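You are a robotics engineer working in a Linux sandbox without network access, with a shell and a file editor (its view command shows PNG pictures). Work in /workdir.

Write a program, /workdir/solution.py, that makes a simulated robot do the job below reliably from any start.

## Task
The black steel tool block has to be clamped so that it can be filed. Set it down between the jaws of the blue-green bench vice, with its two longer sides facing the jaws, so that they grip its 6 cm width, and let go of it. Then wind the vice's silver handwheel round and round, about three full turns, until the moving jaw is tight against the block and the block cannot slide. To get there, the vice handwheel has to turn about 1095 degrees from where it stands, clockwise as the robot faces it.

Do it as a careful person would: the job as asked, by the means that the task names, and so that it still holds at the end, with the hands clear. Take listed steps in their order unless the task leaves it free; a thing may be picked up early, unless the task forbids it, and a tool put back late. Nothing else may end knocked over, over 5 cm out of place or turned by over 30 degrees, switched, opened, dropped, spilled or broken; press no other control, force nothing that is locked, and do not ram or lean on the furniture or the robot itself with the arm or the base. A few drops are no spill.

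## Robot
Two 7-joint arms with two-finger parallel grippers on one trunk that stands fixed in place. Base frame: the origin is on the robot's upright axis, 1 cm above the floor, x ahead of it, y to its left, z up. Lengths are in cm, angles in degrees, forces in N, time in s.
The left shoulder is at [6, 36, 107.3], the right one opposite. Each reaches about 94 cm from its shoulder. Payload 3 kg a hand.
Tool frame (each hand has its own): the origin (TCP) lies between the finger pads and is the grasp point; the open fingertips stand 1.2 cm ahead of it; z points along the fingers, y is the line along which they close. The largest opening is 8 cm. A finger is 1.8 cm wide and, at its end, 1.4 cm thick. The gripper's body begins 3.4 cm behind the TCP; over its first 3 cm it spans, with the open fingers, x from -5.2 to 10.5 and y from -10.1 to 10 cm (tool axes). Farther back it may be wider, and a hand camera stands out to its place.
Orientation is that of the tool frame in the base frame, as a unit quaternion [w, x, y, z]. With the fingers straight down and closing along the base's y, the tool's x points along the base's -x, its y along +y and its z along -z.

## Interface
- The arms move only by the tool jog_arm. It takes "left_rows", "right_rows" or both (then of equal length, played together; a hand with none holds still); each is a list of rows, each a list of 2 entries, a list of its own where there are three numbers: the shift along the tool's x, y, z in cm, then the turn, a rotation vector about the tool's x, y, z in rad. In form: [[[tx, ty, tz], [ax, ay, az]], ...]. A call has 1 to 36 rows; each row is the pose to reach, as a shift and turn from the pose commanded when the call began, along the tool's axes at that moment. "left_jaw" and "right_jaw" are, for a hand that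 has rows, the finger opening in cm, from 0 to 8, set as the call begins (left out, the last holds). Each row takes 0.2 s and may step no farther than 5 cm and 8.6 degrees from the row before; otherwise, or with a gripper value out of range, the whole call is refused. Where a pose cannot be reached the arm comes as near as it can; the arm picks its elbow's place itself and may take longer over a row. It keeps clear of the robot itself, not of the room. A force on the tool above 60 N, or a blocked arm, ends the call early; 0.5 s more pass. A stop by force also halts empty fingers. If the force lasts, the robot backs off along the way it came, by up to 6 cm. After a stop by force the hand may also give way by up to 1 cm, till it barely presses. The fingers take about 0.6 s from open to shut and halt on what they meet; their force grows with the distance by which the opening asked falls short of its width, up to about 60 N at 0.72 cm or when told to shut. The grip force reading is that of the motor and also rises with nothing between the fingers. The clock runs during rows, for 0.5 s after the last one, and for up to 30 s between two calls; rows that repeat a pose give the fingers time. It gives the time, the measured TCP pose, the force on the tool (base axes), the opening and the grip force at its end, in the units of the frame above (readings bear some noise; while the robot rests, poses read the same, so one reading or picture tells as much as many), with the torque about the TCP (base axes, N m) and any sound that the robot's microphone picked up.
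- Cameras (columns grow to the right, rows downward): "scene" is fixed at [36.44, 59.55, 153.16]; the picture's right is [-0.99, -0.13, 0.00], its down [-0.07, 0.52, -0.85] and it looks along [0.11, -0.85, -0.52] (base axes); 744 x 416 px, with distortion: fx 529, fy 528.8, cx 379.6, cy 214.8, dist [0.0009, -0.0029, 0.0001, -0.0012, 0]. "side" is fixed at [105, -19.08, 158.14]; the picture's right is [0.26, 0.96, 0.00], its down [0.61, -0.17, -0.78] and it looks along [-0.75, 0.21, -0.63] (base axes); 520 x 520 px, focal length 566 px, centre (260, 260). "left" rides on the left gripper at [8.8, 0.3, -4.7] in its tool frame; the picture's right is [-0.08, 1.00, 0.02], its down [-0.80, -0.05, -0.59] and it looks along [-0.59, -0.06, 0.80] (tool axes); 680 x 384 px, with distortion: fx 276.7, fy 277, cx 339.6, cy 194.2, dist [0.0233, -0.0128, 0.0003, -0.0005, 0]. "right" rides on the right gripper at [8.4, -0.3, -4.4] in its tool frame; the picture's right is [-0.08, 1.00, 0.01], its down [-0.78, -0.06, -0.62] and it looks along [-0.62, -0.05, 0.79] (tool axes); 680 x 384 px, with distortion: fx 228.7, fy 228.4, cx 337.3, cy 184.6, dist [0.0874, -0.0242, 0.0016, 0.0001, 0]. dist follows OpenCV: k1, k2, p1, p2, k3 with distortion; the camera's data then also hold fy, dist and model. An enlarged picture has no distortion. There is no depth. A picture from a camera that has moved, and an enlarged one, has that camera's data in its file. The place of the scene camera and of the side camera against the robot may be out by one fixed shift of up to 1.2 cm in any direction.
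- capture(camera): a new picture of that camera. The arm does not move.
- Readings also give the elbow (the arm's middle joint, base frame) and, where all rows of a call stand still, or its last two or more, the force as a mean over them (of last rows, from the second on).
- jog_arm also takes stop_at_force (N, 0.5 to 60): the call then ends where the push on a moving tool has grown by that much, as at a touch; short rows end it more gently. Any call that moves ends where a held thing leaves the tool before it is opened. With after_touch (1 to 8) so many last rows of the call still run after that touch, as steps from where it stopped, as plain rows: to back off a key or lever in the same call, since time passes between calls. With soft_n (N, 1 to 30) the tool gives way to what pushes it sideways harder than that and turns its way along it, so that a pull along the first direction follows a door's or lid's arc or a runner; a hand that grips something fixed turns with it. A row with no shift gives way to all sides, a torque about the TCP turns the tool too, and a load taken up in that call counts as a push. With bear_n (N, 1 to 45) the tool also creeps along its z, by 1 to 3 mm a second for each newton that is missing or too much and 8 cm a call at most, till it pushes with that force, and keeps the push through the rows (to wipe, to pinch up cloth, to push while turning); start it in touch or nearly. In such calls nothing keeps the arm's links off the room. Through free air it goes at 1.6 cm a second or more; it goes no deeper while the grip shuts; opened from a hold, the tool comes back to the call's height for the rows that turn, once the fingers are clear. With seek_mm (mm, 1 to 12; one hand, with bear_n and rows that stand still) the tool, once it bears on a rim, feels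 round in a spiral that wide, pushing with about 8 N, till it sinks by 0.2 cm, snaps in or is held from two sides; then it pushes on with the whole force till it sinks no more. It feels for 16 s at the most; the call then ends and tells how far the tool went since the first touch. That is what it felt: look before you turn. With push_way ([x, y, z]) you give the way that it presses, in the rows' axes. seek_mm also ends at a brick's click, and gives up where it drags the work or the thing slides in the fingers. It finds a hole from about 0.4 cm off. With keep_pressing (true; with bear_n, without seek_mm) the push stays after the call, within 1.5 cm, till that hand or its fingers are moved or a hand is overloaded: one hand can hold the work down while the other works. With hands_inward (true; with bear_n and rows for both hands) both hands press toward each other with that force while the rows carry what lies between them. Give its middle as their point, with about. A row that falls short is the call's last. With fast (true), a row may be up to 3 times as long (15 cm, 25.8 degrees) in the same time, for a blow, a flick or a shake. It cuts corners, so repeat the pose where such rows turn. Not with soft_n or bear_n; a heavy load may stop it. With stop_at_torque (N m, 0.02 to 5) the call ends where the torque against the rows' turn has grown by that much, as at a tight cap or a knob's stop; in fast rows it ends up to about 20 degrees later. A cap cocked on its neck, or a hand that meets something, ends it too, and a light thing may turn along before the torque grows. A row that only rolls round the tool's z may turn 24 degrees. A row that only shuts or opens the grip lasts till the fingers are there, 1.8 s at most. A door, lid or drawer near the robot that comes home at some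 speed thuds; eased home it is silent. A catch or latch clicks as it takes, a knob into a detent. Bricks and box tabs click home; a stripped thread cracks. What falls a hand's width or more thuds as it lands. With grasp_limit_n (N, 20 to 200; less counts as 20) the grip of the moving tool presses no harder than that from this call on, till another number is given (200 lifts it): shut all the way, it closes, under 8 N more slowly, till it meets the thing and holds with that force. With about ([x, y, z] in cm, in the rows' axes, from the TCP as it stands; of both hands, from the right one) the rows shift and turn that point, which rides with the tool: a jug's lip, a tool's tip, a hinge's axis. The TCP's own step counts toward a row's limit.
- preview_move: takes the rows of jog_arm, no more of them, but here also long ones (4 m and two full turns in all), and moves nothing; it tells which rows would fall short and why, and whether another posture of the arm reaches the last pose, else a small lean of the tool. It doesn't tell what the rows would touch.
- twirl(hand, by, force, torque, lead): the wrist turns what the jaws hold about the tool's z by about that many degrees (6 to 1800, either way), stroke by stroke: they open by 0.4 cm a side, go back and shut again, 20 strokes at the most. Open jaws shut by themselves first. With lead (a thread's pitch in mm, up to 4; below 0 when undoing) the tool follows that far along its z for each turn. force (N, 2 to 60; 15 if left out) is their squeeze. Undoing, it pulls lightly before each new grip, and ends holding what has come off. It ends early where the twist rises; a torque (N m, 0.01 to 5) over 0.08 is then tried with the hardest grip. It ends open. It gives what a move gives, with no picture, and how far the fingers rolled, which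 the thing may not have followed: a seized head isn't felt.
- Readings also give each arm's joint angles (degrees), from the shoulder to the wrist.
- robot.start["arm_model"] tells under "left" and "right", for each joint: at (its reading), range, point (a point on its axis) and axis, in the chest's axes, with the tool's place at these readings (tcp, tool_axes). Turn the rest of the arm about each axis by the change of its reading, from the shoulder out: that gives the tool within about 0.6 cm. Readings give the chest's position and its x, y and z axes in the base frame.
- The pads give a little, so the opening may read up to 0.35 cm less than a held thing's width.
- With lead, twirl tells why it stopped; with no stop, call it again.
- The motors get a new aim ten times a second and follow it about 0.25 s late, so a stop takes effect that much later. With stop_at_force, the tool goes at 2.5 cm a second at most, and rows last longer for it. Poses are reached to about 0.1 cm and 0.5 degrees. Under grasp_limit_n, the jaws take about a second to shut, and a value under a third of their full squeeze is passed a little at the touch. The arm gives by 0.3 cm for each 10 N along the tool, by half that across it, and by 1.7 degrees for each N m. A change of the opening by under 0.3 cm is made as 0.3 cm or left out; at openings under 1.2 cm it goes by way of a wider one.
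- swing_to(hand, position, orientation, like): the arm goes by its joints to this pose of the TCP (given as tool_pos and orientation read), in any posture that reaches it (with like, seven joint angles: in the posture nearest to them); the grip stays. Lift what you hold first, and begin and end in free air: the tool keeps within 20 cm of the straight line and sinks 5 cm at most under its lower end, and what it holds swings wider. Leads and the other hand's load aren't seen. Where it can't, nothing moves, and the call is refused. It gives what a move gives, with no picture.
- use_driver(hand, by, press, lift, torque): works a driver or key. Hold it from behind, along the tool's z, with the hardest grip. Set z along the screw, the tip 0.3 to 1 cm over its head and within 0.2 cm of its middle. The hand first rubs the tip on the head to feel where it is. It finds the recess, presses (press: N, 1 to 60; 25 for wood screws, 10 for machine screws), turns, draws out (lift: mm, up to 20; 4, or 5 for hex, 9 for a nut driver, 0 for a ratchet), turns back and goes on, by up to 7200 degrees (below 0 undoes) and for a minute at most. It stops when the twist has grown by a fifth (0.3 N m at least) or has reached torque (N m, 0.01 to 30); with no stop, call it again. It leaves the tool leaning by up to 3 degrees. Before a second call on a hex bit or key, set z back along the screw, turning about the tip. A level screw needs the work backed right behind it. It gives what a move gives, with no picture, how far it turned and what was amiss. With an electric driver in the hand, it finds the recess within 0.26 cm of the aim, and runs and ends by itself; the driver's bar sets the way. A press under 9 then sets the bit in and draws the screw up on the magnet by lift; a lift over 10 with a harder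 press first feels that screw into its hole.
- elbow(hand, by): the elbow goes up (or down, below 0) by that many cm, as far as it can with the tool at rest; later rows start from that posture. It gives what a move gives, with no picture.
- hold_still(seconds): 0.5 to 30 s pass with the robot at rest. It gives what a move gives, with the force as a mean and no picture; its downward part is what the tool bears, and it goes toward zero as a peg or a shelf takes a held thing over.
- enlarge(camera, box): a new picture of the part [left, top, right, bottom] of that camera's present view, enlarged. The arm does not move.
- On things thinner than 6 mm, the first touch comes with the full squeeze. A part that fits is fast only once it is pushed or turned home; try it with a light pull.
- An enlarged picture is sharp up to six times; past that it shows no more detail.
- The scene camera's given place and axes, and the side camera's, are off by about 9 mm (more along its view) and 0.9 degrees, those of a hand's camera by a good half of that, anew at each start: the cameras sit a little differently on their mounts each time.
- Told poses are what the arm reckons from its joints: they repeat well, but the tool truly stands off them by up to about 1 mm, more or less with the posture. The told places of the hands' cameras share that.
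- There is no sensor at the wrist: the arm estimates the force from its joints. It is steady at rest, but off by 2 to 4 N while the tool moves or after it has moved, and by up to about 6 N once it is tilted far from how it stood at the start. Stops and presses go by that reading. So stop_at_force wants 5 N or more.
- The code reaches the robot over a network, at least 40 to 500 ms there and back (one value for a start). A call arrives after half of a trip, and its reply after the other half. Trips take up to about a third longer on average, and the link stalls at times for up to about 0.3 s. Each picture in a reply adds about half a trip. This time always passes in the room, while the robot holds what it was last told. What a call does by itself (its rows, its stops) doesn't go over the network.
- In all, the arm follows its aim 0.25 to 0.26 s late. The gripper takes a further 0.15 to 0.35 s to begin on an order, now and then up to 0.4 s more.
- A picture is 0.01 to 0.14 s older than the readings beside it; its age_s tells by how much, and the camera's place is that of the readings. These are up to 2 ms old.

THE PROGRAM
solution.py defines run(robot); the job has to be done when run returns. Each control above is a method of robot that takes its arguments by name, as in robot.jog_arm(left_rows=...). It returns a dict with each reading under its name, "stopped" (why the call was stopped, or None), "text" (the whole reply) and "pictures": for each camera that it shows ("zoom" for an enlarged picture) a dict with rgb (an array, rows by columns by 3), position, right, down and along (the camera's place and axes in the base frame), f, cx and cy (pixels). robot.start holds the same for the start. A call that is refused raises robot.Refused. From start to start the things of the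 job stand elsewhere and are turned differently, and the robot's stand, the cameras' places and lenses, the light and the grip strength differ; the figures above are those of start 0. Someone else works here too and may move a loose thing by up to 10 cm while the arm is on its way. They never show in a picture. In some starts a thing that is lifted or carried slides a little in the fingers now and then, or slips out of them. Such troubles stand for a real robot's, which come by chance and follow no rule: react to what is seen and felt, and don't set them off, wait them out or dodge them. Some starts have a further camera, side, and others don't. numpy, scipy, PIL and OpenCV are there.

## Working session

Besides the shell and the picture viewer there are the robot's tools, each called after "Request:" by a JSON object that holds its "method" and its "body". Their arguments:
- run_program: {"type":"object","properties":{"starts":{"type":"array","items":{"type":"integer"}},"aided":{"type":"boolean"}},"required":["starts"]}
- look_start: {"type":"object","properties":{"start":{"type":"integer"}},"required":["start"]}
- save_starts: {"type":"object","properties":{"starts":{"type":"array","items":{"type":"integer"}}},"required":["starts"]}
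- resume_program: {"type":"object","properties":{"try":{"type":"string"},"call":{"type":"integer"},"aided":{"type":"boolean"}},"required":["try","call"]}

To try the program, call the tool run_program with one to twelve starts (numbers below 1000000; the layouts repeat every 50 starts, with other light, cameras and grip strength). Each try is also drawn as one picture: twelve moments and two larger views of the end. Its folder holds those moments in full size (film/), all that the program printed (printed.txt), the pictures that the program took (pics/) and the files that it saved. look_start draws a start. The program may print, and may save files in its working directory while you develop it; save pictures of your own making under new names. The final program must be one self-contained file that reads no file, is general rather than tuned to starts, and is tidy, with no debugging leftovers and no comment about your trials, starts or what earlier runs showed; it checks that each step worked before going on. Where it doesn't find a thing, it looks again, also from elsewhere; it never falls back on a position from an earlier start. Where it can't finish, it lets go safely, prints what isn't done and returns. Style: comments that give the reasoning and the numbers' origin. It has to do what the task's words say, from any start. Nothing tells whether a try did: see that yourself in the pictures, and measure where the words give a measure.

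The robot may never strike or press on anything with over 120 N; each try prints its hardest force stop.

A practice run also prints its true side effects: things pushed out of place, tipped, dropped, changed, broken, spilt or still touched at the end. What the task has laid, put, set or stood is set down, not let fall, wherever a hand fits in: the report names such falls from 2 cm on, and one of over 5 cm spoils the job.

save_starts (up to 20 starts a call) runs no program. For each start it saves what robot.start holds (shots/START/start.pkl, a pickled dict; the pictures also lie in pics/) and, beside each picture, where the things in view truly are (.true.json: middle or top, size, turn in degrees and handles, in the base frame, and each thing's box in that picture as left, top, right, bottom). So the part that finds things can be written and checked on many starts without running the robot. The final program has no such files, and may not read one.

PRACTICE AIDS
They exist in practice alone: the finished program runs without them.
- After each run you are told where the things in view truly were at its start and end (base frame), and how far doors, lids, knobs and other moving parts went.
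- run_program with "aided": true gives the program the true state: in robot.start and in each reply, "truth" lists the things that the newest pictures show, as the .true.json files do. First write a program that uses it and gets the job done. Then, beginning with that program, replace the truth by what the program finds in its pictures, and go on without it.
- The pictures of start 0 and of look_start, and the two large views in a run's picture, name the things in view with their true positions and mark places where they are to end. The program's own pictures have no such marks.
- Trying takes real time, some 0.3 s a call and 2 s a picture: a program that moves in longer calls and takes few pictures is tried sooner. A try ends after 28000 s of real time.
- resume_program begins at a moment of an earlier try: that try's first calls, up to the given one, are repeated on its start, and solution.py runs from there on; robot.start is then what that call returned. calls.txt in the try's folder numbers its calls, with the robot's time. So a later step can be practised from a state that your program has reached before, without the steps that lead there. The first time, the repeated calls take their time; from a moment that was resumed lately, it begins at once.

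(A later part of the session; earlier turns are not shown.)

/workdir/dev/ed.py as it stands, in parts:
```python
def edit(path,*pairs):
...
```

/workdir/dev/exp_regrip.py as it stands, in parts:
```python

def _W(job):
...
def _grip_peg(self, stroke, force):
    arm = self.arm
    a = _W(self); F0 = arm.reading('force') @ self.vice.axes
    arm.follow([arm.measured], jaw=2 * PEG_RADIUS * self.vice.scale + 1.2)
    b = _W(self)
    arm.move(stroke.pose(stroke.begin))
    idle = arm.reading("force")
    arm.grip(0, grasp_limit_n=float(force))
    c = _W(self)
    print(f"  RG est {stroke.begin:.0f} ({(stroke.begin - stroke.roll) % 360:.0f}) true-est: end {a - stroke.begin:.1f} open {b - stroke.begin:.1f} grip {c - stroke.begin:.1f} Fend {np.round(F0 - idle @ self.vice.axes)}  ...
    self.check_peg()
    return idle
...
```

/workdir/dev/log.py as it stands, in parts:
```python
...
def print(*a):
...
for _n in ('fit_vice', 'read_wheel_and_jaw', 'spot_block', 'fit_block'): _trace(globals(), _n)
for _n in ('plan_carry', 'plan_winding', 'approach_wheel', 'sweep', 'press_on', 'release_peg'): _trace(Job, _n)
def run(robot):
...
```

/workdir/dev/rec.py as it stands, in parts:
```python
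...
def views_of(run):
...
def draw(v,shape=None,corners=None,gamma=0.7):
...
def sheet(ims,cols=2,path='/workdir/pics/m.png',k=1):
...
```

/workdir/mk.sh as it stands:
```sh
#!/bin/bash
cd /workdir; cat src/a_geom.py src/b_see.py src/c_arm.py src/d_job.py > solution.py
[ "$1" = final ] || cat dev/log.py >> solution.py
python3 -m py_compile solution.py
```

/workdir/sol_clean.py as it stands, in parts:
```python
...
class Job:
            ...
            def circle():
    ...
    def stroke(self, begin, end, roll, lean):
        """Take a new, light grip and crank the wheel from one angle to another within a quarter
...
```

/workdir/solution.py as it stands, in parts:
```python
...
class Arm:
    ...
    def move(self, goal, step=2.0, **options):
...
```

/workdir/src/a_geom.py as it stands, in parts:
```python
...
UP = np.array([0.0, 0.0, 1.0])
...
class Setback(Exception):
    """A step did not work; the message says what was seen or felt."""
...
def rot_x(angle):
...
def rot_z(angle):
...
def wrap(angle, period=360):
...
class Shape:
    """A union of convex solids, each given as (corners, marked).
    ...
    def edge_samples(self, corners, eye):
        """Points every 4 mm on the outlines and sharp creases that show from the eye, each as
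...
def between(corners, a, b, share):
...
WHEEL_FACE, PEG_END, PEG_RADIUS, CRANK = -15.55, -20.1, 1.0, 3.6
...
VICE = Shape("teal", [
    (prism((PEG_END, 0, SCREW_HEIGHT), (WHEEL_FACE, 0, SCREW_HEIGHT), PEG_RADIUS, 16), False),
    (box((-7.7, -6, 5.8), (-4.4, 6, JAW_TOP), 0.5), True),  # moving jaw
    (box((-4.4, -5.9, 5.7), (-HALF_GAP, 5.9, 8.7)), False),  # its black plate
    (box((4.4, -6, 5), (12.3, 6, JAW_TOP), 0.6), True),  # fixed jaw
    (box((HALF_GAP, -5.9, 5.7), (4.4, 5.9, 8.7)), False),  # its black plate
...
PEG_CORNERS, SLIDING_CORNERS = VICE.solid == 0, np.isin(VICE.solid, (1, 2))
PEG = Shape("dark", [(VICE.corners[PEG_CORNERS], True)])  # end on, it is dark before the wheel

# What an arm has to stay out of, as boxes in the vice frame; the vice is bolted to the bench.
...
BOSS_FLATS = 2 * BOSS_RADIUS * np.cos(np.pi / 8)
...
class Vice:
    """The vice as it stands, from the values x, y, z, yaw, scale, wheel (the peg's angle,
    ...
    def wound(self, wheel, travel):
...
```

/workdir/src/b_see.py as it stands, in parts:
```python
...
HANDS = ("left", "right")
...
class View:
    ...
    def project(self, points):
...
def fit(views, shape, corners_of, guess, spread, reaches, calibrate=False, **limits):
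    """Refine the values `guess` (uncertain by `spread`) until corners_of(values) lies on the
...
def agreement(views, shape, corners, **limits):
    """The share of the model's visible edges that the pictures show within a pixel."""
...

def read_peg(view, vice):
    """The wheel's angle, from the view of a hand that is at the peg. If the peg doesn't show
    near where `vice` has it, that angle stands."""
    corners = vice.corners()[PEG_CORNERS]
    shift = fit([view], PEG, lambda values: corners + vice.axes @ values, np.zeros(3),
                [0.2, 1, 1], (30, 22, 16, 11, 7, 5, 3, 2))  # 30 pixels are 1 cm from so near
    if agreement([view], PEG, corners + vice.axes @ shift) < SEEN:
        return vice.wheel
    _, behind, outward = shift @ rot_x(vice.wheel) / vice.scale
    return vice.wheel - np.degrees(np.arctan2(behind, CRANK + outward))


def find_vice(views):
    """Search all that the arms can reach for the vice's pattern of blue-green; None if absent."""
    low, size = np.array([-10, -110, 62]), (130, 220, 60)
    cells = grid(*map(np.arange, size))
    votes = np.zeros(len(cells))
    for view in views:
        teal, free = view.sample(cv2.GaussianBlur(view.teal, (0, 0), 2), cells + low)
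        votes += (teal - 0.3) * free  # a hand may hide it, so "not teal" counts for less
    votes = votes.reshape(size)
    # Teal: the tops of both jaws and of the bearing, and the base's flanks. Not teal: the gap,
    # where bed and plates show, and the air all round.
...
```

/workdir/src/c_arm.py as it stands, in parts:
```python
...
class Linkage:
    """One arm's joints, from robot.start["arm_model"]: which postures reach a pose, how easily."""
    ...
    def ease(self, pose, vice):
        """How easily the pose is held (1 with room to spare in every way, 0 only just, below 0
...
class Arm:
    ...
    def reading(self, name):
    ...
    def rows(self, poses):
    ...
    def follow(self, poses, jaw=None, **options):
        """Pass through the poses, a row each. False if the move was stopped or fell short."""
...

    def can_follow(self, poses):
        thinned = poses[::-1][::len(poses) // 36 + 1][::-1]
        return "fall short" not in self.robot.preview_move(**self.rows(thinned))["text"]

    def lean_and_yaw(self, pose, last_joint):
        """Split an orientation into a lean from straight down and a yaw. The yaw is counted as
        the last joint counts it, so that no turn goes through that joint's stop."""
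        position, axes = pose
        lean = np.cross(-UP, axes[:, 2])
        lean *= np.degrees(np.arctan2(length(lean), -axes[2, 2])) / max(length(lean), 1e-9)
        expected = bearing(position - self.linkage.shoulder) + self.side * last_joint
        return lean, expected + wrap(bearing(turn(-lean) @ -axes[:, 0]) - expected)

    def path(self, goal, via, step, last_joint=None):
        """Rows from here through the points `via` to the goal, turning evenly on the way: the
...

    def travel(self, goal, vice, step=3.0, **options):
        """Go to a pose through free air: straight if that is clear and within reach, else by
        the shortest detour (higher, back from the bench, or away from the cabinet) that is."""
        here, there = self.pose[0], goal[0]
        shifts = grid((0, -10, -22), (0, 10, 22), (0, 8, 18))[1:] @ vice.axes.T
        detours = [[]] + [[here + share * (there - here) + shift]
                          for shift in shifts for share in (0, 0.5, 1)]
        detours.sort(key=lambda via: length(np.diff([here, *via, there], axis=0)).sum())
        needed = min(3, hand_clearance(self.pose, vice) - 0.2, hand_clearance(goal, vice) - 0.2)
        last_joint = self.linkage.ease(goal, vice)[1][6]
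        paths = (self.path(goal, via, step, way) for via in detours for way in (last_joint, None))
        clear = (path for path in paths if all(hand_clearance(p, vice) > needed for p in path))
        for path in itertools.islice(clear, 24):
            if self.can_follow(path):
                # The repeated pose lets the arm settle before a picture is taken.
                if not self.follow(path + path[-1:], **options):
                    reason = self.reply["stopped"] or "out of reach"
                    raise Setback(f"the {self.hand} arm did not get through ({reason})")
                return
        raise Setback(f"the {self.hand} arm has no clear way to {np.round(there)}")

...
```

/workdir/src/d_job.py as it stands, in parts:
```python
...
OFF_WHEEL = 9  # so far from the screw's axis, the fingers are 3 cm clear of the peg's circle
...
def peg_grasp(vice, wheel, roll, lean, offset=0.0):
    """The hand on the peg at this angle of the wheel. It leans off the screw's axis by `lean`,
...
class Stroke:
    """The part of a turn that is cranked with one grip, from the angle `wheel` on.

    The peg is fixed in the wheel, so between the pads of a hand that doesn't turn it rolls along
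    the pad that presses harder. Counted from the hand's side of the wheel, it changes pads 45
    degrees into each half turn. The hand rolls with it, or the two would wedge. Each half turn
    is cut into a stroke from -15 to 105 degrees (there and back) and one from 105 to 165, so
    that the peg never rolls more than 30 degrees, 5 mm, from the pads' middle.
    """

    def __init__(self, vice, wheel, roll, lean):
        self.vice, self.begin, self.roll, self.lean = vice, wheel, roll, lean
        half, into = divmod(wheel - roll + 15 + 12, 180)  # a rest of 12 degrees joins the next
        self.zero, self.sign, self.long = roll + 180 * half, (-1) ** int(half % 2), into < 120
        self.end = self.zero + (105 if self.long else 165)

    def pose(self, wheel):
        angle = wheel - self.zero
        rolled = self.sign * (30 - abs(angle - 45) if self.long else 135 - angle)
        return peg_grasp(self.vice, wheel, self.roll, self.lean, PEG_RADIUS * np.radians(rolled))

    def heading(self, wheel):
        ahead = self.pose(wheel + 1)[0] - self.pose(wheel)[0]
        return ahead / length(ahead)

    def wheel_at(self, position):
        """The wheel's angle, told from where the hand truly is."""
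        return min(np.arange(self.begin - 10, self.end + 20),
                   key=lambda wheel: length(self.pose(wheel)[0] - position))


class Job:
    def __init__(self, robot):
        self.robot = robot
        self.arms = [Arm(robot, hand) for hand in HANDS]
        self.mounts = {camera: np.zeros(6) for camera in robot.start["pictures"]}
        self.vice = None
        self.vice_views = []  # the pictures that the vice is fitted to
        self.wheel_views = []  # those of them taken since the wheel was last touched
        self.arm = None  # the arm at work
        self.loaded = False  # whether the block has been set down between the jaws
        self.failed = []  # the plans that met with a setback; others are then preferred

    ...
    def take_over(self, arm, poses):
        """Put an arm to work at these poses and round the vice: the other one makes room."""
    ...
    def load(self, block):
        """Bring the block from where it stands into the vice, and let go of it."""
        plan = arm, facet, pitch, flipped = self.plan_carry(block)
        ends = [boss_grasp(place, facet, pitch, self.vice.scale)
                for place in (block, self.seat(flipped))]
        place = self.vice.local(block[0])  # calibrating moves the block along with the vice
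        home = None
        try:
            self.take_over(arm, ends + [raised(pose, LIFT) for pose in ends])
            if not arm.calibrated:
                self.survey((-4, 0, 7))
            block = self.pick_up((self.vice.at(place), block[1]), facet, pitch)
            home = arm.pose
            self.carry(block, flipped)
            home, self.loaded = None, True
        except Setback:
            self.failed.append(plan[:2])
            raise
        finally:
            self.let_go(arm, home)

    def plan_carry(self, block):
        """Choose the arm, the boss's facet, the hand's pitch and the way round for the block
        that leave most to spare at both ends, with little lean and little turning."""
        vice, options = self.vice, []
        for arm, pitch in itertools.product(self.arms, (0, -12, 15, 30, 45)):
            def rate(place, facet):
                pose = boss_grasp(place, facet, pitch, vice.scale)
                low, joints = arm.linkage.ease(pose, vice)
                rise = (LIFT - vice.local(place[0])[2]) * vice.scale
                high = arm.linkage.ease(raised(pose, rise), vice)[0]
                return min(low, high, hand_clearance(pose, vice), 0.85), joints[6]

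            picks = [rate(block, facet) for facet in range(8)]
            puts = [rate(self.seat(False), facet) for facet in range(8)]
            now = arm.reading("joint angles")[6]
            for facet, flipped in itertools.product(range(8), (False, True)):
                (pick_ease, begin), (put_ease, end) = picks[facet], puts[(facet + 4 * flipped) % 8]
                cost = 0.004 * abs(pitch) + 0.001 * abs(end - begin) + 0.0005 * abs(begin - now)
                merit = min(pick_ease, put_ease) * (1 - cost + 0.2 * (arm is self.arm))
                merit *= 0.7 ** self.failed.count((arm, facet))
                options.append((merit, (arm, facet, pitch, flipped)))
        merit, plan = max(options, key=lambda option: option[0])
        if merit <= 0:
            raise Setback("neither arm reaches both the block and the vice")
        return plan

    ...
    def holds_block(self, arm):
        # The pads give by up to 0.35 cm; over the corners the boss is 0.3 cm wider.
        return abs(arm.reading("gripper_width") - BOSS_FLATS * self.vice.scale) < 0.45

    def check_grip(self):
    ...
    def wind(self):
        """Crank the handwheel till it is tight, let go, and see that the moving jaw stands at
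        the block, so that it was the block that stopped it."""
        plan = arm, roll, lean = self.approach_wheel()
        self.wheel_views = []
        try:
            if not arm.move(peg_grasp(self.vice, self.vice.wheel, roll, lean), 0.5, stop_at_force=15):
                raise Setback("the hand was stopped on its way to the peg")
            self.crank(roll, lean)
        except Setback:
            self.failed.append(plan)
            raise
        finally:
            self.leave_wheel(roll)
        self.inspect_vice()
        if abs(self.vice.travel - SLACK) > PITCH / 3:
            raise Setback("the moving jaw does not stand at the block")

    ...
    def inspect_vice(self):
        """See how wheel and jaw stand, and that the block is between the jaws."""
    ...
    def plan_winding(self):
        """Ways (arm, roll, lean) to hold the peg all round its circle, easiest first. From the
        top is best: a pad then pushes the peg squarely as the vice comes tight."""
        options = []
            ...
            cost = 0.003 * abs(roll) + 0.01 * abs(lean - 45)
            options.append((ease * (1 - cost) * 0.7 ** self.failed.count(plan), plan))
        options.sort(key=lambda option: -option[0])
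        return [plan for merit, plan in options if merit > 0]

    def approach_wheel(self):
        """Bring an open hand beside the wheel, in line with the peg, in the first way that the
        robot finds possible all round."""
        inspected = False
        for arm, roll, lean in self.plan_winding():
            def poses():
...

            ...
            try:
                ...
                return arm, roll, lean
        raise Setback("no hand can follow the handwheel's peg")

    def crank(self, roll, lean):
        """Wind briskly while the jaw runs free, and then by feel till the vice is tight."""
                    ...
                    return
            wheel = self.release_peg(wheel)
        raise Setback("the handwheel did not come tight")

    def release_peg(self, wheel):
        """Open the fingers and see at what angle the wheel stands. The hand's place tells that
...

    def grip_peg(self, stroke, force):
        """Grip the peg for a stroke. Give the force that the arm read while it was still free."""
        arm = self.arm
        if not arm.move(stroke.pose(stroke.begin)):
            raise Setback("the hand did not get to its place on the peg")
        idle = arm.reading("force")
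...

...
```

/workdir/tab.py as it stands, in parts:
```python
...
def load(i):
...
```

```bash
cd /workdir && python3 - <<'EOF'
import re
L=open('runs/018_start57/log.txt').read().split('\n')
i=[k for k,l in enumerate(L) if 'plan_winding' in l][0]
last=None;n=0
for l in L[i:]:
    if any(x in l for x in('fit_vice','fit_block','capture','release_peg','grip<')): continue
    if 'survey' in l and 'preview' not in l: continue
    if 'preview' in l:
        key=l.split()[2]
        if key==last: n+=1; continue
        last=key; l=re.sub(r'row \d+(, \d+)+','rows',l)
    else:
        last=None
        if ('press_on' in l or 'sweep' in l or 'grip_peg' in l) and l.startswith('#') and len(l)<135: continue
    if n: print('   ...',n,'more'); n=0
    print(l[:270].replace('can_follow<',''))
EOF
```

```text
    plan_winding [['left', -90, 45], ['left', -60, 45], ['left', -120, 45], ['left', -30, 60]]
#32 t62.2 travel<park<take_over r n9 p[29.29, -59.25, 127.25] F[0.4, 0.7, -1.3] w6.16/0.1 q[-33, -40, -8, 125, -5, 94, 6]
    read_wheel_and_jaw [34.915, -66.414, 90.598, -49.196, 1.075, -0.325, -0.028]
#44 t107.7 travel<approach_wheel l n18 p[29.52, -45.18, 102.22] F[1.6, 1.9, 0.6] w4.48/0.0 q[32, 84, 66, 77, -51, -25, 64]
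#45 preview approach_wheel left hand would fall short: rows (row 2: the arm would meet the other arm; short by 2.4 cm and 0.0 degrees; another posture of the arm reaches the last pose)
   ... 5 more
#52 t114.7 travel<park<take_over l n18 p[44.95, 13.55, 127.27] F[-0.1, 1.3, -0.4] w4.48/0.0 q[-60, 52, 127, 106, -41, 107, 37]
    read_wheel_and_jaw [34.91, -66.409, 90.58, -49.209, 1.076, -0.524, -0.023]
#64 t164.6 travel<approach_wheel r n21 p[29.21, -44.33, 96.49] F[-0.4, -0.5, -5.9] w4.45/0.1 q[-13, 30, 34, 150, -54, 132, 80]
    approach_wheel ['right', -120, 60]
#66 t170.9 move r n24 p[21.54, -50.89, 102.24] F[-0.1, 0.4, -7.3] w4.45/0.0 q[-9, 3, 27, 171, -59, 120, 69]
#69 t175.8 sweep<crank r n8 p[21.27, -51.13, 102.17] F[-5.1, -5.1, -4.9] w2.13/19.5 q[-9, 3, 27, 172, -59, 120, 69] stops so far: 1 stopped in row 3 (right hand): the arm was blocked (hand on something outside); the commanded pose is now the measured one
    sweep [7.48, False]
#72 t179.2 move<grip_peg<crank r n1 p[21.46, -51.04, 102.14] F[0.8, 0.1, -6.4] w3.72/0.1 q[-9, 3, 27, 172, -59, 120, 69] stops so far: 1
#79 t186.8 move<press_on r n1 p[20.81, -51.56, 102.04] F[9.7, 9.5, -6.9] w2.13/26.1 q[-10, 2, 27, 173, -60, 119, 69] right hand out of reach, approached as far as the arm can: row 1 (row 1: joint 4 at its end (1 is at the shoulder); short by 0.3 cm and 0.0 degrees) stop
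#80 t187.9 move<leave_wheel r n1 p[20.79, -51.59, 102.01] F[10.2, 8.4, -6.8] w2.13/25.9 q[-10, 2, 27, 173, -60, 119, 70] stops so far: 1
#82 t193.1 move<leave_wheel r n13 p[28.35, -45.04, 95.85] F[-0.2, -1.1, -7.6] w4.52/0.0 q[-4, 27, 25, 152, -54, 127, 78] stops so far: 1
Looking again, since the hand was stopped while it tightened.
    plan_winding [['left', -90, 45], ['left', -60, 45], ['left', -120, 45], ['left', -30, 60]]
#84 t199.2 travel<park<take_over r n22 p[29.0, -59.5, 127.48] F[-1.0, 1.2, -0.2] w4.52/0.1 q[-20, -42, -16, 124, -11, 96, 12] stops so far: 1
    read_wheel_and_jaw [34.912, -66.404, 90.582, -49.173, 1.076, 14.532, 0.029]
#96 t228.8 travel<approach_wheel l n18 p[29.77, -45.25, 102.3] F[0.9, 1.9, -0.5] w4.48/0.1 q[46, 49, 35, 79, 135, 30, -76] stops so far: 1
    approach_wheel ['left', -90, 45]
#98 t234.4 move l n22 p[21.72, -52.26, 102.17] F[2.5, 1.6, 1.5] w4.48/0.0 q[61, 60, 32, 58, 139, 21, -79] stops so far: 1
#99 t235.4 move<grip_peg<crank l n1 p[22.11, -51.91, 102.24] F[1.9, 0.2, 1.4] w4.48/0.1 q[60, 59, 32, 60, 139, 21, -79] stops so far: 1
#101 t239.6 sweep<crank l n10 p[20.88, -53.01, 101.5] F[5.8, 15.5, 8.9] w2.13/18.9 q[63, 62, 31, 54, 139, 20, -80] left hand out of reach, approached as far as the arm can: row 6 (row 6: the arm would meet the other arm; short by 0.8 cm and 0.0 degrees) stops so far: 1
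    sweep [33.53, False]
#104 t242.8 move<grip_peg<crank l n1 p[20.66, -53.02, 101.46] F[1.9, 2.5, 1.1] w3.72/0.1 q[63, 62, 32, 55, 139, 20, -79] left hand out of reach, approached as far as the arm can: row 1 (row 1: the arm would meet the other arm; short by 0.6 cm and 1.0 degrees) stops so f
#105 t243.9 move<leave_wheel l n1 p[20.66, -53.02, 101.47] F[1.9, 2.4, 1.2] w3.72/0.1 q[63, 62, 32, 55, 139, 20, -79] stops so far: 1
#107 t248.3 move<leave_wheel l n12 p[29.48, -45.41, 101.46] F[0.8, 0.0, 0.6] w4.52/0.0 q[47, 50, 33, 79, 135, 31, -76] stops so far: 1
Looking again, since the hand did not get to its place on the peg.
    plan_winding [['left', -60, 45], ['left', -90, 45], ['left', -120, 45], ['left', -30, 60]]
#109 t250.4 travel<park<take_over r n2 p[29.0, -59.5, 127.48] F[-0.4, 2.4, 1.4] w4.52/0.0 q[-20, -42, -16, 124, -11, 96, 12] stops so far: 1
    read_wheel_and_jaw [34.906, -66.39, 90.59, -49.121, 1.075, 38.909, -0.02]
#121 t277.8 travel<approach_wheel l n13 p[26.78, -47.03, 107.16] F[2.0, 0.9, 0.8] w4.67/0.1 q[47, 51, 35, 81, -36, -7, 65] stops so far: 2 stopped in row 12 (left hand): the arm was blocked (arm near the other arm); the commanded pose is now the measured one
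#122 preview approach_wheel left hand would fall short: rows (row 2: the arm would meet the other arm; short by 5.1 cm and 0.0 degrees; no clear posture reaches the last pose from here)
   ... 5 more
#129 t284.8 travel<park<take_over l n18 p[44.92, 13.56, 127.3] F[0.1, 0.7, -0.7] w4.67/0.1 q[-70, 42, 128, 106, -33, 101, 29] stops so far: 2
    read_wheel_and_jaw [34.908, -66.399, 90.587, -49.152, 1.075, 39.56, 0.034]
#139 preview approach_wheel right hand would fall short: rows (row 2: joint 4 at its end (1 is at the shoulder); short by 0.8 cm and 0.0 degrees; no clear posture reaches the last pose from here; it does with the tool turned by [-13.0, 6.0, 4.0] degrees about
Looking again, since no hand can follow the handwheel's peg.
    plan_winding [['left', -60, 45], ['left', -90, 45], ['left', -120, 45], ['left', -30, 60]]
#141 t318.2 travel<park<take_over r n5 p[29.01, -59.47, 127.48] F[0.2, 2.6, 0.1] w8.02/0.0 q[-25, -41, -12, 125, -9, 95, 10] stops so far: 2
    read_wheel_and_jaw [34.9, -66.378, 90.596, -49.124, 1.074, 39.786, 0.055]
#151 preview approach_wheel left hand would fall short: rows (row 3: the arm would meet the other arm; short by 1.0 cm and 0.0 degrees; another posture of the arm reaches the last pose)
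#154 t362.9 travel<approach_wheel l n18 p[29.38, -45.13, 101.51] F[2.3, 2.3, 1.7] w4.64/0.0 q[37, 79, 54, 72, -56, -30, 82] stops so far: 2
#155 preview approach_wheel left hand would fall short: rows (row 2: the arm would meet the other arm; short by 4.6 cm and 0.0 degrees; another posture of the arm reaches the last pose)
   ... 5 more
#162 t369.9 travel<park<take_over l n18 p[44.93, 13.54, 127.3] F[2.2, 0.3, -1.7] w4.64/0.0 q[-62, 50, 127, 106, -39, 105, 35] stops so far: 2
    read_wheel_and_jaw [34.896, -66.371, 90.593, -49.14, 1.073, 39.729, 0.059]
#172 preview approach_wheel right hand would fall short: rows (row 2: the arm would meet the robot's body; short by 1.9 cm and 0.0 degrees; no clear posture reaches the last pose from here; it does with the tool turned by [-13.0, 6.0, 4.0] degrees about the b
Looking again, since no hand can follow the handwheel's peg.
    plan_winding [['left', -60, 45], ['left', -90, 45], ['left', -120, 45], ['left', -30, 60]]
#174 t419.0 travel<park<take_over r n5 p[28.91, -59.53, 127.54] F[-1.5, 2.8, 0.7] w8.02/0.1 q[-30, -40, -10, 125, -7, 95, 7] stops so far: 2
    read_wheel_and_jaw [34.895, -66.368, 90.593, -49.136, 1.073, 39.73, 0.059]
    spot_block [[[[45.3, -84.69, 90.59], 'yaw160.0 tilt0.0'], 0.69], [[[28.06, -49.38, 90.59], 'yaw16.0 tilt0.0'], 0.66], [[[28.91, -49.82, 90.59], 'yaw32.0 tilt0.0'], 0.65], [[[45.15, -87.26, 90.59], 'yaw116.0 tilt0.0'], 0.51]]
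#184 preview approach_wheel left hand would fall short: rows (row 2: the arm would meet the other arm; short by 0.6 cm and 0.0 degrees; no clear posture reaches the last pose from here)
#187 t472.3 travel<approach_wheel l n18 p[29.35, -45.1, 101.49] F[2.4, 2.0, 1.3] w4.48/0.1 q[32, 84, 64, 76, -51, -26, 66] stops so far: 2
#188 preview approach_wheel left hand would fall short: rows (row 2: the arm would meet the other arm; short by 5.1 cm and 0.0 degrees; another posture of the arm reaches the last pose)
   ... 5 more
#195 t479.3 travel<park<take_over l n18 p[44.9, 13.56, 127.33] F[-0.9, 0.1, -0.3] w4.48/0.1 q[-64, 47, 127, 106, -37, 104, 34] stops so far: 2
    read_wheel_and_jaw [34.891, -66.368, 90.588, -49.15, 1.073, 39.728, 0.059]
#205 preview approach_wheel right hand would fall short: rows (row 2: joint 4 at its end (1 is at the shoulder); short by 0.8 cm and 0.0 degrees; no clear posture reaches the last pose from here; it does with the tool turned by [-13.0, 6.0, 4.0] degrees about
Looking again, since no hand can follow the handwheel's peg.
    plan_winding [['left', -60, 45], ['left', -90, 45], ['left', -120, 45], ['left', -30, 60]]
#207 t529.9 travel<park<take_over r n5 p[28.98, -59.43, 127.49] F[-0.3, 1.6, 0.6] w8.02/0.0 q[-34, -40, -7, 125, -5, 95, 5] stops so far: 2
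    read_wheel_and_jaw [34.892, -66.367, 90.587, -49.144, 1.073, 39.714, 0.059]
#217 preview approach_wheel left hand would fall short: rows (row 2: the arm would meet the other arm; short by 1.9 cm and 0.0 degrees; no clear posture reaches the last pose from here)
   ... 1 more
#220 preview travel<approach_wheel left hand would fall short: rows (row 20: joint 2, 6 at its end (1 is at the shoulder); short by 0.4 cm and 2.0 degrees; another posture of the arm reaches the last pose)
   ... 3 more
#225 t588.1 travel<approach_wheel l n24 p[28.86, -45.5, 94.83] F[-0.3, 2.5, 2.8] w4.48/0.0 q[41, 66, 41, 79, 137, 58, -72] stops so far: 2
    approach_wheel ['left', -120, 45]
#227 t594.6 move l n27 p[20.15, -53.05, 101.42] F[0.8, 1.6, 0.3] w4.48/0.1 q[54, 68, 43, 62, 143, 46, -76] stops so far: 2
#228 t595.7 move<grip_peg<crank l n1 p[20.59, -52.63, 101.17] F[-0.5, 1.1, 0.2] w4.48/0.0 q[53, 68, 43, 64, 143, 47, -76] stops so far: 2
    sweep [163.71, np.True_]
    sweep [226.71, np.True_]
#238 t613.9 move<grip_peg<crank l n1 p[23.85, -49.88, 96.05] F[0.2, 3.1, 1.9] w3.72/0.1 q[49, 70, 42, 70, 140, 53, -75] stops so far: 2
    sweep [345.71, np.True_]
#243 t623.4 move<grip_peg<crank l n1 p[23.1, -50.52, 101.96] F[-0.9, 3.1, 2.9] w3.69/0.1 q[48, 65, 44, 71, 142, 49, -75] stops so far: 2
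    sweep [405.71, np.True_]
#248 t631.4 move<grip_peg<crank l n1 p[20.31, -52.96, 100.95] F[1.9, 3.2, 2.7] w3.69/0.0 q[52, 70, 47, 62, 141, 45, -78] stops so far: 2
    sweep [524.71, np.True_]
#253 t641.0 move<grip_peg<crank l n1 p[20.91, -52.37, 95.06] F[1.6, 0.8, 1.4] w3.69/0.2 q[53, 76, 45, 60, 138, 49, -76] stops so far: 2
    sweep [585.71, np.True_]
#258 t649.3 move<grip_peg<crank l n1 p[23.83, -49.88, 96.05] F[1.8, 4.0, 1.5] w3.72/0.0 q[47, 71, 46, 69, 137, 52, -76] stops so far: 2
    sweep [705.71, np.True_]
#263 t660.6 move<grip_peg<crank l n1 p[23.07, -50.54, 102.02] F[0.0, 1.6, 2.2] w3.72/0.0 q[46, 66, 48, 70, 140, 48, -77] stops so far: 2
    sweep [764.71, np.True_]
#268 t668.5 move<grip_peg<crank l n1 p[20.49, -52.7, 101.13] F[-1.3, 3.4, 2.7] w3.69/0.1 q[52, 70, 47, 63, 141, 46, -78] stops so far: 2
    sweep [885.47, np.True_]
#273 t678.2 move<grip_peg<crank l n1 p[20.94, -52.36, 94.93] F[1.2, 3.1, 2.3] w3.69/0.1 q[53, 76, 45, 60, 138, 49, -76] stops so far: 2
    sweep [944.47, np.True_]
#278 t686.3 move<grip_peg<crank l n1 p[23.71, -49.96, 95.92] F[0.8, 1.5, 2.6] w3.72/0.1 q[47, 72, 46, 69, 137, 52, -76] stops so far: 2
    sweep [1051.47, np.True_]
#283 t697.0 move<grip_peg<crank l n1 p[23.27, -50.4, 101.97] F[0.4, 1.9, 3.7] w3.72/0.1 q[46, 66, 48, 71, 140, 48, -77] stops so far: 2
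    press_on [1063.34, np.True_]
#293 t707.9 move<grip_peg<crank l n1 p[23.35, -50.26, 101.78] F[0.5, 1.6, 1.0] w3.69/0.0 q[46, 66, 48, 71, 140, 48, -77] stops so far: 2
    press_on [1099.61, np.False_]
#317 t733.3 move<leave_wheel l n2 p[20.92, -52.41, 102.5] F[3.7, 4.8, 1.0] w2.13/26.0 q[47, 74, 58, 64, 136, 42, -84] stops so far: 2
#319 t738.2 move<leave_wheel l n13 p[29.39, -45.12, 96.04] F[0.2, 0.4, 3.0] w4.52/0.1 q[32, 73, 55, 79, 128, 51, -79] stops so far: 2
    read_wheel_and_jaw [34.892, -66.365, 90.589, -49.135, 1.073, 18.296, 1.685]
The block is clamped in the vice.
```

```bash
cd /workdir && cat dev/t_plan.py; cat > dev/t_w7.py <<'EOF'
exec(open('/workdir/dev/rec.py').read())
from tab import load
s,T=load(int(sys.argv[1]));j=T['vice jaws'];b=T['tool block']
sc=np.linalg.norm((np.array(j['top'])-T['vice handwheel']['handles'][0])[:2])/18.35
vice=Vice(np.r_[j['top'][:2],b['foot_top_z'][0],j['yaw']+90,sc,0,0])
for hand in HANDS:
    L=Linkage(s,hand)
    for flip in (0,180):
        for lean in (15,30,38,45,60,75):
            row=[]
            for roll in range(-180,151,30):
                e=[]
                for w in range(0,360,60):
                    p,R=peg_grasp(vice,w,roll,lean); e.append(L.ease((p,R@rot_z(flip)),vice)[0])
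                row.append(f'{min(e):5.2f}')
            print(hand[0],flip,lean,*row)
EOF
OMP_NUM_THREADS=1 python3 dev/t_w7.py 7
```

```text
import sys,time;sys.path.insert(0,'.')
from tab import load
exec(''.join(open('src/'+f).read() for f in('a_geom.py','b_see.py','c_arm.py','d_job.py')))
class R: pass
for i in (map(int,sys.argv[1:]) if sys.argv[1:] else range(40)):
    s,T=load(i);j=T['vice jaws'];b=T['tool block'];r=R();r.start=s
    job=Job(r);job.vice=v=Vice([*j['top'][:2],b['foot_top_z'][0],j['yaw']+90,j['size'][0]/10,0,0])
    blk=(np.r_[b['centre'][:2],b['foot_top_z'][0]],rot_z(b['yaw']));t=time.time()
    def pl(blk):
        try: a,f,p,fl=job.plan_carry(blk)
        except Setback: return 'FAIL'
        e=[a.linkage.ease(raised(boss_grasp(x,f,p,v.scale),h),v) for x,h in((blk,10),(job.seat(fl),4))]
        return f"{a.hand[0]} p{p} e{e[0][0]:.2f},{e[1][0]:.2f} j7 {e[0][1][6]:.0f},{e[1][1][6]:.0f} c{hand_clearance(boss_grasp(blk,f,p,v.scale),v):.1f}"
    w=job.plan_winding()
    print(i,pl(blk),'| moved',pl((blk[0]+[5,8,0],blk[1])),'|',[(a.hand[0],x,y) for a,x,y in w[:2]],round(time.time()-t))
l 0 15 -0.58 -0.46 -0.36 -0.36 -0.58 -1.51 -1.02 -1.07 -1.15 -1.14 -1.01 -0.73
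l 0 30 -0.88 -0.53 -0.16 -1.00 -0.24 -0.96 -1.28 -1.40 -1.45 -1.10 -1.00 -1.00
l 0 38 -1.00 -0.40 -0.05  0.01 -0.12 -0.65 -1.01 -1.00 -1.33 -1.00 -1.00 -1.00
l 0 45 -1.00 -0.21  0.16  0.24  0.20 -0.37 -0.81 -1.00 -1.00 -1.00 -1.00 -1.00
l 0 60 -1.00 -1.00  0.12  0.13  0.14  0.13 -1.00 -1.00 -1.00 -1.00 -1.00 -1.00
l 0 75 -1.00 -1.00  0.12  0.16  0.15 -1.00 -1.00 -1.00 -1.00 -1.00 -1.00 -1.00
l 180 15 -1.03 -0.46 -0.36 -0.36 -0.58 -0.95 -1.02 -1.07 -1.15 -1.14 -1.01 -0.75
l 180 30 -1.65 -0.60 -0.16 -1.00 -0.24 -0.89 -1.28 -1.42 -1.46 -1.13 -1.00 -1.00
l 180 38 -1.00 -0.40 -0.06  0.01 -0.10 -0.65 -1.02 -1.00 -1.33 -1.00 -1.00 -1.00
l 180 45 -1.00 -0.49  0.16  0.36  0.20 -0.37 -0.81 -1.00 -1.00 -1.00 -1.00 -1.00
l 180 60 -1.00 -1.00  0.07 -1.00  0.43  0.13 -1.00 -1.00 -1.00 -1.00 -1.00 -1.00
l 180 75 -1.00 -1.00  0.01  0.20  0.61 -1.00 -1.00 -1.00 -1.00 -1.00 -1.00 -1.00
r 0 15 -1.15 -1.00 -1.00 -1.00 -1.00 -1.00 -1.00 -1.00 -1.00 -1.33 -1.23 -1.22
r 0 30 -1.00 -1.00 -1.00 -1.00 -1.00 -1.00 -1.00 -1.00 -1.00 -1.00 -1.00 -1.47
r 0 38 -1.09 -1.00 -1.00 -1.00 -1.00 -1.00 -1.00 -1.00 -1.00 -1.00 -1.00 -1.00
r 0 45 -0.96 -0.61 -1.00 -1.00 -1.00 -1.00 -1.00 -1.00 -1.00 -1.00 -1.00 -1.00
r 0 60 -0.72  0.01  0.13 -0.39 -1.00 -1.00 -1.00 -1.00 -1.00 -1.00 -0.13 -0.40
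r 0 75 -0.62  0.11  0.14  0.15 -1.00 -1.00 -1.00 -1.00 -1.00  0.05  0.12 -0.39
r 180 15 -1.00 -1.00 -1.00 -1.00 -1.00 -1.00 -1.00 -1.00 -1.00 -1.00 -1.23 -1.20
r 180 30 -1.00 -1.00 -1.00 -1.00 -1.00 -1.00 -1.00 -1.00 -1.00 -1.00 -1.00 -1.36
r 180 38 -1.09 -1.00 -1.00 -1.00 -1.00 -1.00 -1.00 -1.00 -1.00 -1.00 -1.00 -1.00
r 180 45 -1.62 -0.61 -1.00 -1.00 -1.00 -1.00 -1.00 -1.00 -1.00 -1.00 -1.00 -1.00
r 180 60 -0.72  0.01  0.15 -0.33 -1.00 -1.00 -1.00 -1.00 -1.00 -1.00 -0.14 -0.40
r 180 75 -0.62  0.57  0.43  0.25 -1.00 -1.00 -1.00 -1.00 -1.00  0.05  0.28 -0.39
```

View /workdir/runs/018_start57/film.png

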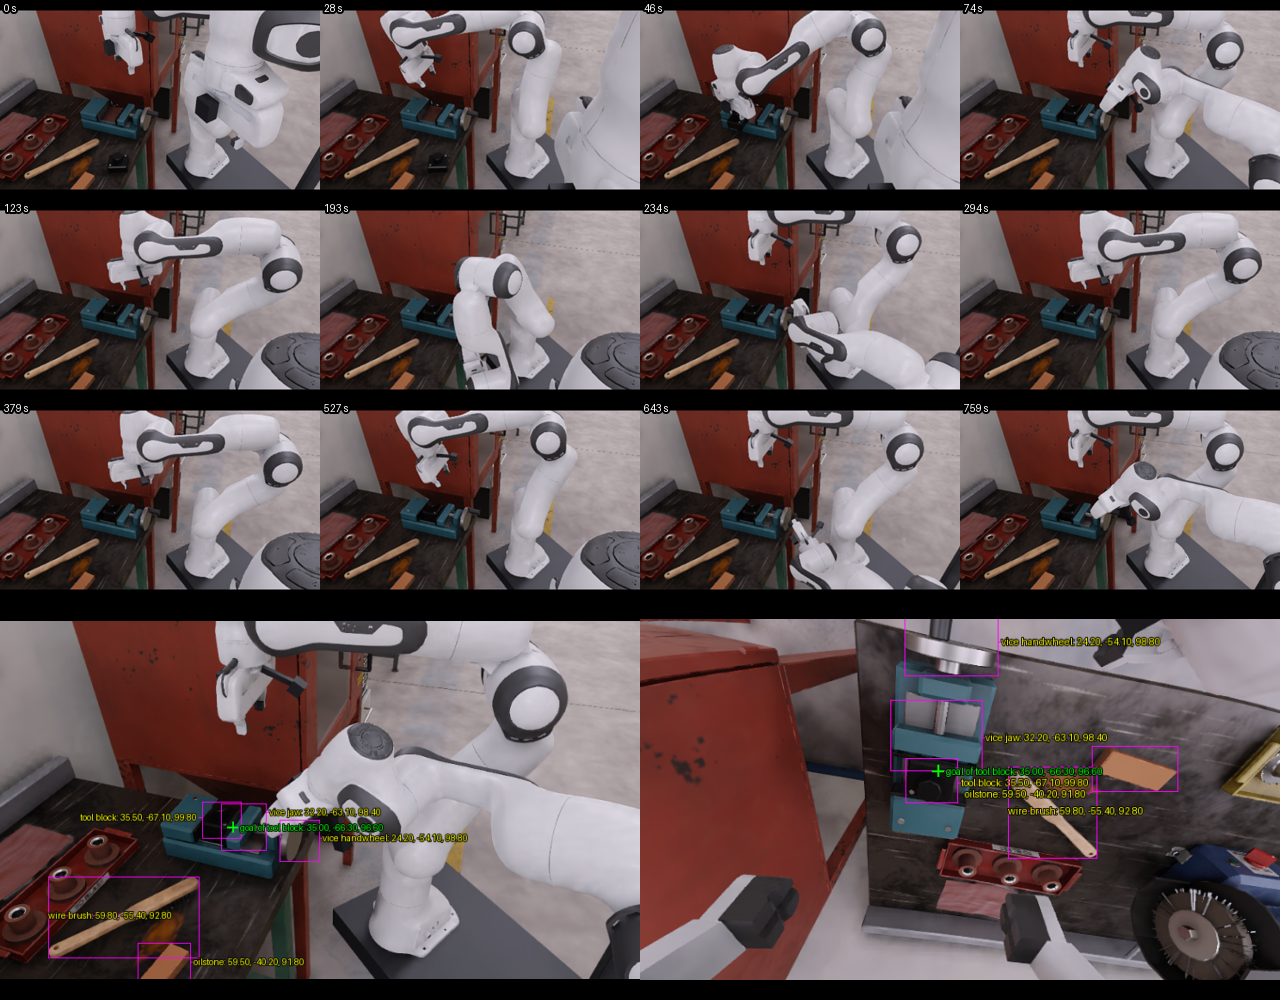

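```bash
cd /workdir && python3 - <<'EOF'
exec(open('dev/ed.py').read())
edit('src/b_see.py',
('    if agreement([view], PEG, corners', '\n\ndef find_vice'),
'''    _, behind, outward = shift @ rot_x(vice.wheel) / vice.scale + CRANK * UP
    lag = np.degrees(np.arctan2(behind, outward))
    on_circle = abs(np.hypot(behind, outward) - CRANK) < 0.35
    return vice.wheel - lag if on_circle and abs(lag) < 14 else vice.wheel
''',
'''If the peg doesn't show
    near where `vice` has it, that angle stands."""''','''If no peg shows on its
    circle near the angle that `vice` has, that angle stands."""''')
edit('src/c_arm.py',
('    def can_follow(self, poses):', '    def lean_and_yaw'),
'''    def can_follow(self, path, then):
        """Ask the robot about a path, thinned out to fit one call, and the poses that follow."""
        poses = [*path[::-1][::len(path) // (36 - len(then)) + 1][::-1], *then]
        return "fall short" not in self.robot.preview_move(**self.rows(poses))["text"]

''',
'def travel(self, goal, vice, step=3.0, **options):', 'def travel(self, goal, vice, step=3.0, then=(), **options):',
'''or away from the cabinet) that is."""''', '''or away from the cabinet) that is.
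        The way decides the arm's posture, so it must also suit the poses that come `then`."""''',
'if self.can_follow(path):', 'if self.can_follow(path, then):')
edit('src/d_job.py',
'''        return abs(arm.reading("gripper_width") - BOSS_FLATS * self.vice.scale) < 0.45
''','''        fits = abs(arm.reading("gripper_width") - BOSS_FLATS * self.vice.scale) < 0.45
        return fits and arm.reading("gripper_force") > 10  # fingers that press give 20 N at least
''',
'''        options.sort(key=lambda option: -option[0])
        return [plan''','''        options.sort(key=lambda option: -option[0])
        best_arm = options[0][1][0]
        options.sort(key=lambda option: option[1][0] is not best_arm)  # change arms only once
        return [plan''',
('        inspected = False\n', '        raise Setback("no hand can follow'),
'''        def poses(roll, lean):
            """Beside the wheel, and then round the peg's circle with 1 cm more to either side."""
            angles = self.vice.wheel + np.arange(0, 361, 30)
            toward = np.cos(np.radians(angles - roll))
            return [peg_grasp(self.vice, angle, roll, lean, offset) for angle, offset in
                    [(angles[0], OFF_WHEEL - CRANK * toward[0]), *zip(angles, toward)]]

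        inspected = False
        for arm, roll, lean in self.plan_winding():
            self.tried.append((arm, roll, lean))
            if not inspected or arm is not self.arm:
                self.take_over(arm, poses(roll, lean)[::3])
                self.inspect_vice()
                inspected = True
            beside, *circle = poses(roll, lean)
            try:
                arm.travel(beside, self.vice, step=2, then=circle, jaw=4.5)
            except Setback:
                continue
            if arm.can_follow([], circle):  # asked again, from the posture that it truly came to
                return arm, roll, lean
''',
'''        plan = arm, roll, lean = self.approach_wheel()''', '''        arm, roll, lean = self.approach_wheel()''',
'''            self.crank(roll, lean)
        except Setback:
            self.failed.append(plan)
            raise
''','''            self.crank(roll, lean)
''',
'self.failed.count(plan)', 'self.tried.count(plan)',
'self.failed.count((arm, facet))', 'self.tried.count((arm, facet))',
'''        except Setback:
            self.failed.append(plan[:2])
            raise
''', '',
'''        plan = arm, facet, pitch, flipped = self.plan_carry(block)
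''','''        arm, facet, pitch, flipped = self.plan_carry(block)
        self.tried.append((arm, facet))
''',
'self.failed = []  # the plans that met with a setback; others are then preferred', 'self.tried = []  # the plans so far; after a setback, others are preferred',
)
EOF
./mk.sh; OMP_NUM_THREADS=1 python3 dev/t_peg.py $(cd runs; ls -d 018*) | sed 's/([0-9.]*)//g'
```

```text
018_start52 104:4.8 167:0.3 288:1.1 348:0.4 103:-2.7 167:0.0 288:1.1 347:-0.8 104:3.7 166:0.1 288:0.9 345:-0.5
018_start57 9:-2.1 40:-4.1 162:5.3 223:6.2 342:-6.0 47:-6.0 162:5.5 221:6.4 345:-6.0 48:-7.4 162:5.0 220:5.9 330:-6.0 342:-6.0
018_start66 108:-1.0 170:-0.7 294:0.9 349:0.2 108:-1.3 170:-0.5 293:0.6 349:0.7 110:-1.2 169:-0.8 292:0.7 349:0.5
018_start68 101:-1.1 161:-0.2 282:0.1 347:-0.1 102:0.3 160:-0.4 282:-0.1 346:-0.3 101:-0.6 159:-0.6 282:0.5 336:0.2
018_start70 108:2.1 167:-1.2 292:1.0 351:0.2 111:2.2 168:-1.2 291:-2.5 350:0.2 110:2.7 168:-1.3 291:-3.2 351:0.1
```

```bash
cd /workdir && cat > dev/t_peg2.py <<'EOF'
exec(open('/workdir/dev/rec.py').read())
ims=[]
for run,idx in (('018_start57',(2,3,4,5)),('018_start52',(0,4,8)),('018_start70',(2,6))):
    for k,v in enumerate([v for v in views_of(run) if 'release_peg' in v.st]):
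        if k not in idx: continue
        w=v.T['vice handwheel']['now']
        vice=v.vice.wound(w,0)
        corners = vice.corners()[PEG_CORNERS]
        shift = fit([v], PEG, lambda values: corners + vice.axes @ values, np.zeros(3), [0.2, 1, 1], (30, 22, 16, 11, 7, 5, 3, 2))
        print(run,round(w),shift.round(2),v.mount.round(2))
        im=draw(v,PEG,corners)
        c=corners + vice.axes @ shift
        for p in v.project(between(c,*PEG.edge_samples(c,v.eye))): cv2.circle(im,tuple(int(round(x)) for x in p),1,(0,0,255),-1)
        ims.append(im[184:,180:534])
sheet(ims,3,k=.55)
EOF
OMP_NUM_THREADS=1 python3 dev/t_peg2.py
```

```text
018_start57 162 [-0.01  1.15 -0.09] [-0.19 -0.4  -0.88 -0.06 -0.16 -0.19]
018_start57 223 [0.03 0.45 0.16] [-0.19 -0.4  -0.88 -0.06 -0.16 -0.19]
018_start57 342 [ 0.02 -0.02  0.8 ] [-0.19 -0.4  -0.88 -0.06 -0.16 -0.19]
018_start57 407 [-0.14  0.07  0.65] [-0.19 -0.4  -0.88 -0.06 -0.16 -0.19]
018_start52 104 [-0.02 -0.07 -0.37] [-0.63 -0.48  0.4   0.38  0.02  0.09]
018_start52 463 [0.08 0.11 0.21] [-0.63 -0.48  0.4   0.38  0.02  0.09]
018_start52 824 [-0.09 -0.07 -0.19] [-0.63 -0.48  0.4   0.38  0.02  0.09]
018_start70 292 [-0.02  0.07 -0.06] [-0.05 -0.2  -0.28 -0.02  0.43 -0.06]
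018_start70 651 [-0.02  0.08 -0.13] [-0.05 -0.2  -0.28 -0.02  0.43 -0.06]
```

View /workdir/pics/m.png

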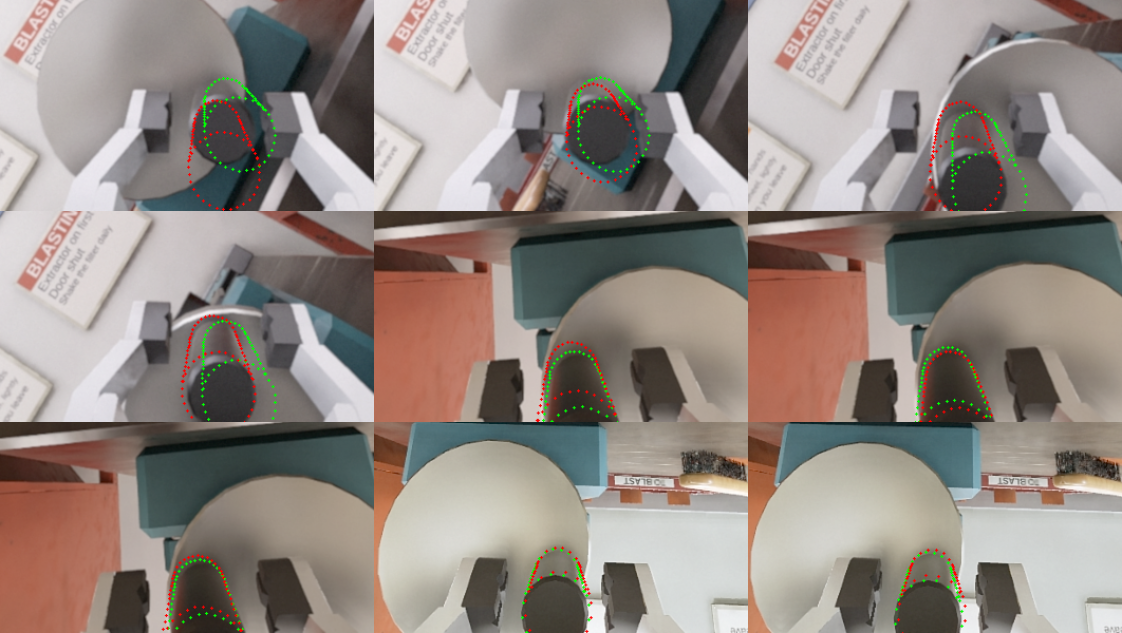

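```bash
cd /workdir && python3 - <<'EOF'
exec(open('dev/ed.py').read())
edit('src/a_geom.py', 'PEG = Shape("dark", [(VICE.corners[PEG_CORNERS], True)])  # end on, it is dark before the wheel\n', '')
edit('src/b_see.py', ('def read_peg(', 'def find_vice'), '')
edit('src/d_job.py',
'            wheel = self.release_peg(wheel)\n', '',
('    def release_peg(self', '        if not arm.move(stroke.pose(stroke.begin)):'),
'''    def grip_peg(self, stroke, force):
        """Grip the peg anew for a stroke. Give the force that the arm read while it was free."""
        arm = self.arm
        arm.follow([arm.measured], jaw=2 * PEG_RADIUS * self.vice.scale + 1.2)
''',
('    The peg is fixed in the wheel, so between', '    def heading(self'),
'''    The peg is fixed in the wheel, so between the pads of a hand that doesn't turn it rolls along
    the pad that presses harder. Counted from the hand's side of the wheel, it changes pads about
    55 degrees into each half turn, where friction takes over the push. The hand rolls with it, or
    the two would wedge. Three strokes to a half turn keep the roll within 30 degrees, 5 mm, of
    the pads' middle.
    """

    def __init__(self, vice, wheel, roll, lean):
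        self.vice, self.begin, self.roll, self.lean = vice, wheel, roll, lean
        soonest = wheel + 12  # a shorter rest joins the next stroke
        self.end = soonest + min((roll + end - soonest) % 180 for end in (30, 105, 150))
        rolled = self.rolled(np.arange(wheel, self.end))
        self.middle = (rolled.max() + rolled.min()) / 2

    def rolled(self, wheel):
        return -PEG_RADIUS * np.radians(np.abs(wrap(wheel - self.roll - 55)))

    def pose(self, wheel):
        return peg_grasp(self.vice, wheel, self.roll, self.lean, self.rolled(wheel) - self.middle)

''')
edit('dev/log.py', ", 'release_peg')", ")")
edit('dev/exp_regrip.py', "    a = _W(self); F0", "    F0", "end {a - stroke.begin:.1f} ", "")
EOF
./mk.sh; cat dev/exp_regrip.py >> solution.py
```

```text
(no output)
```

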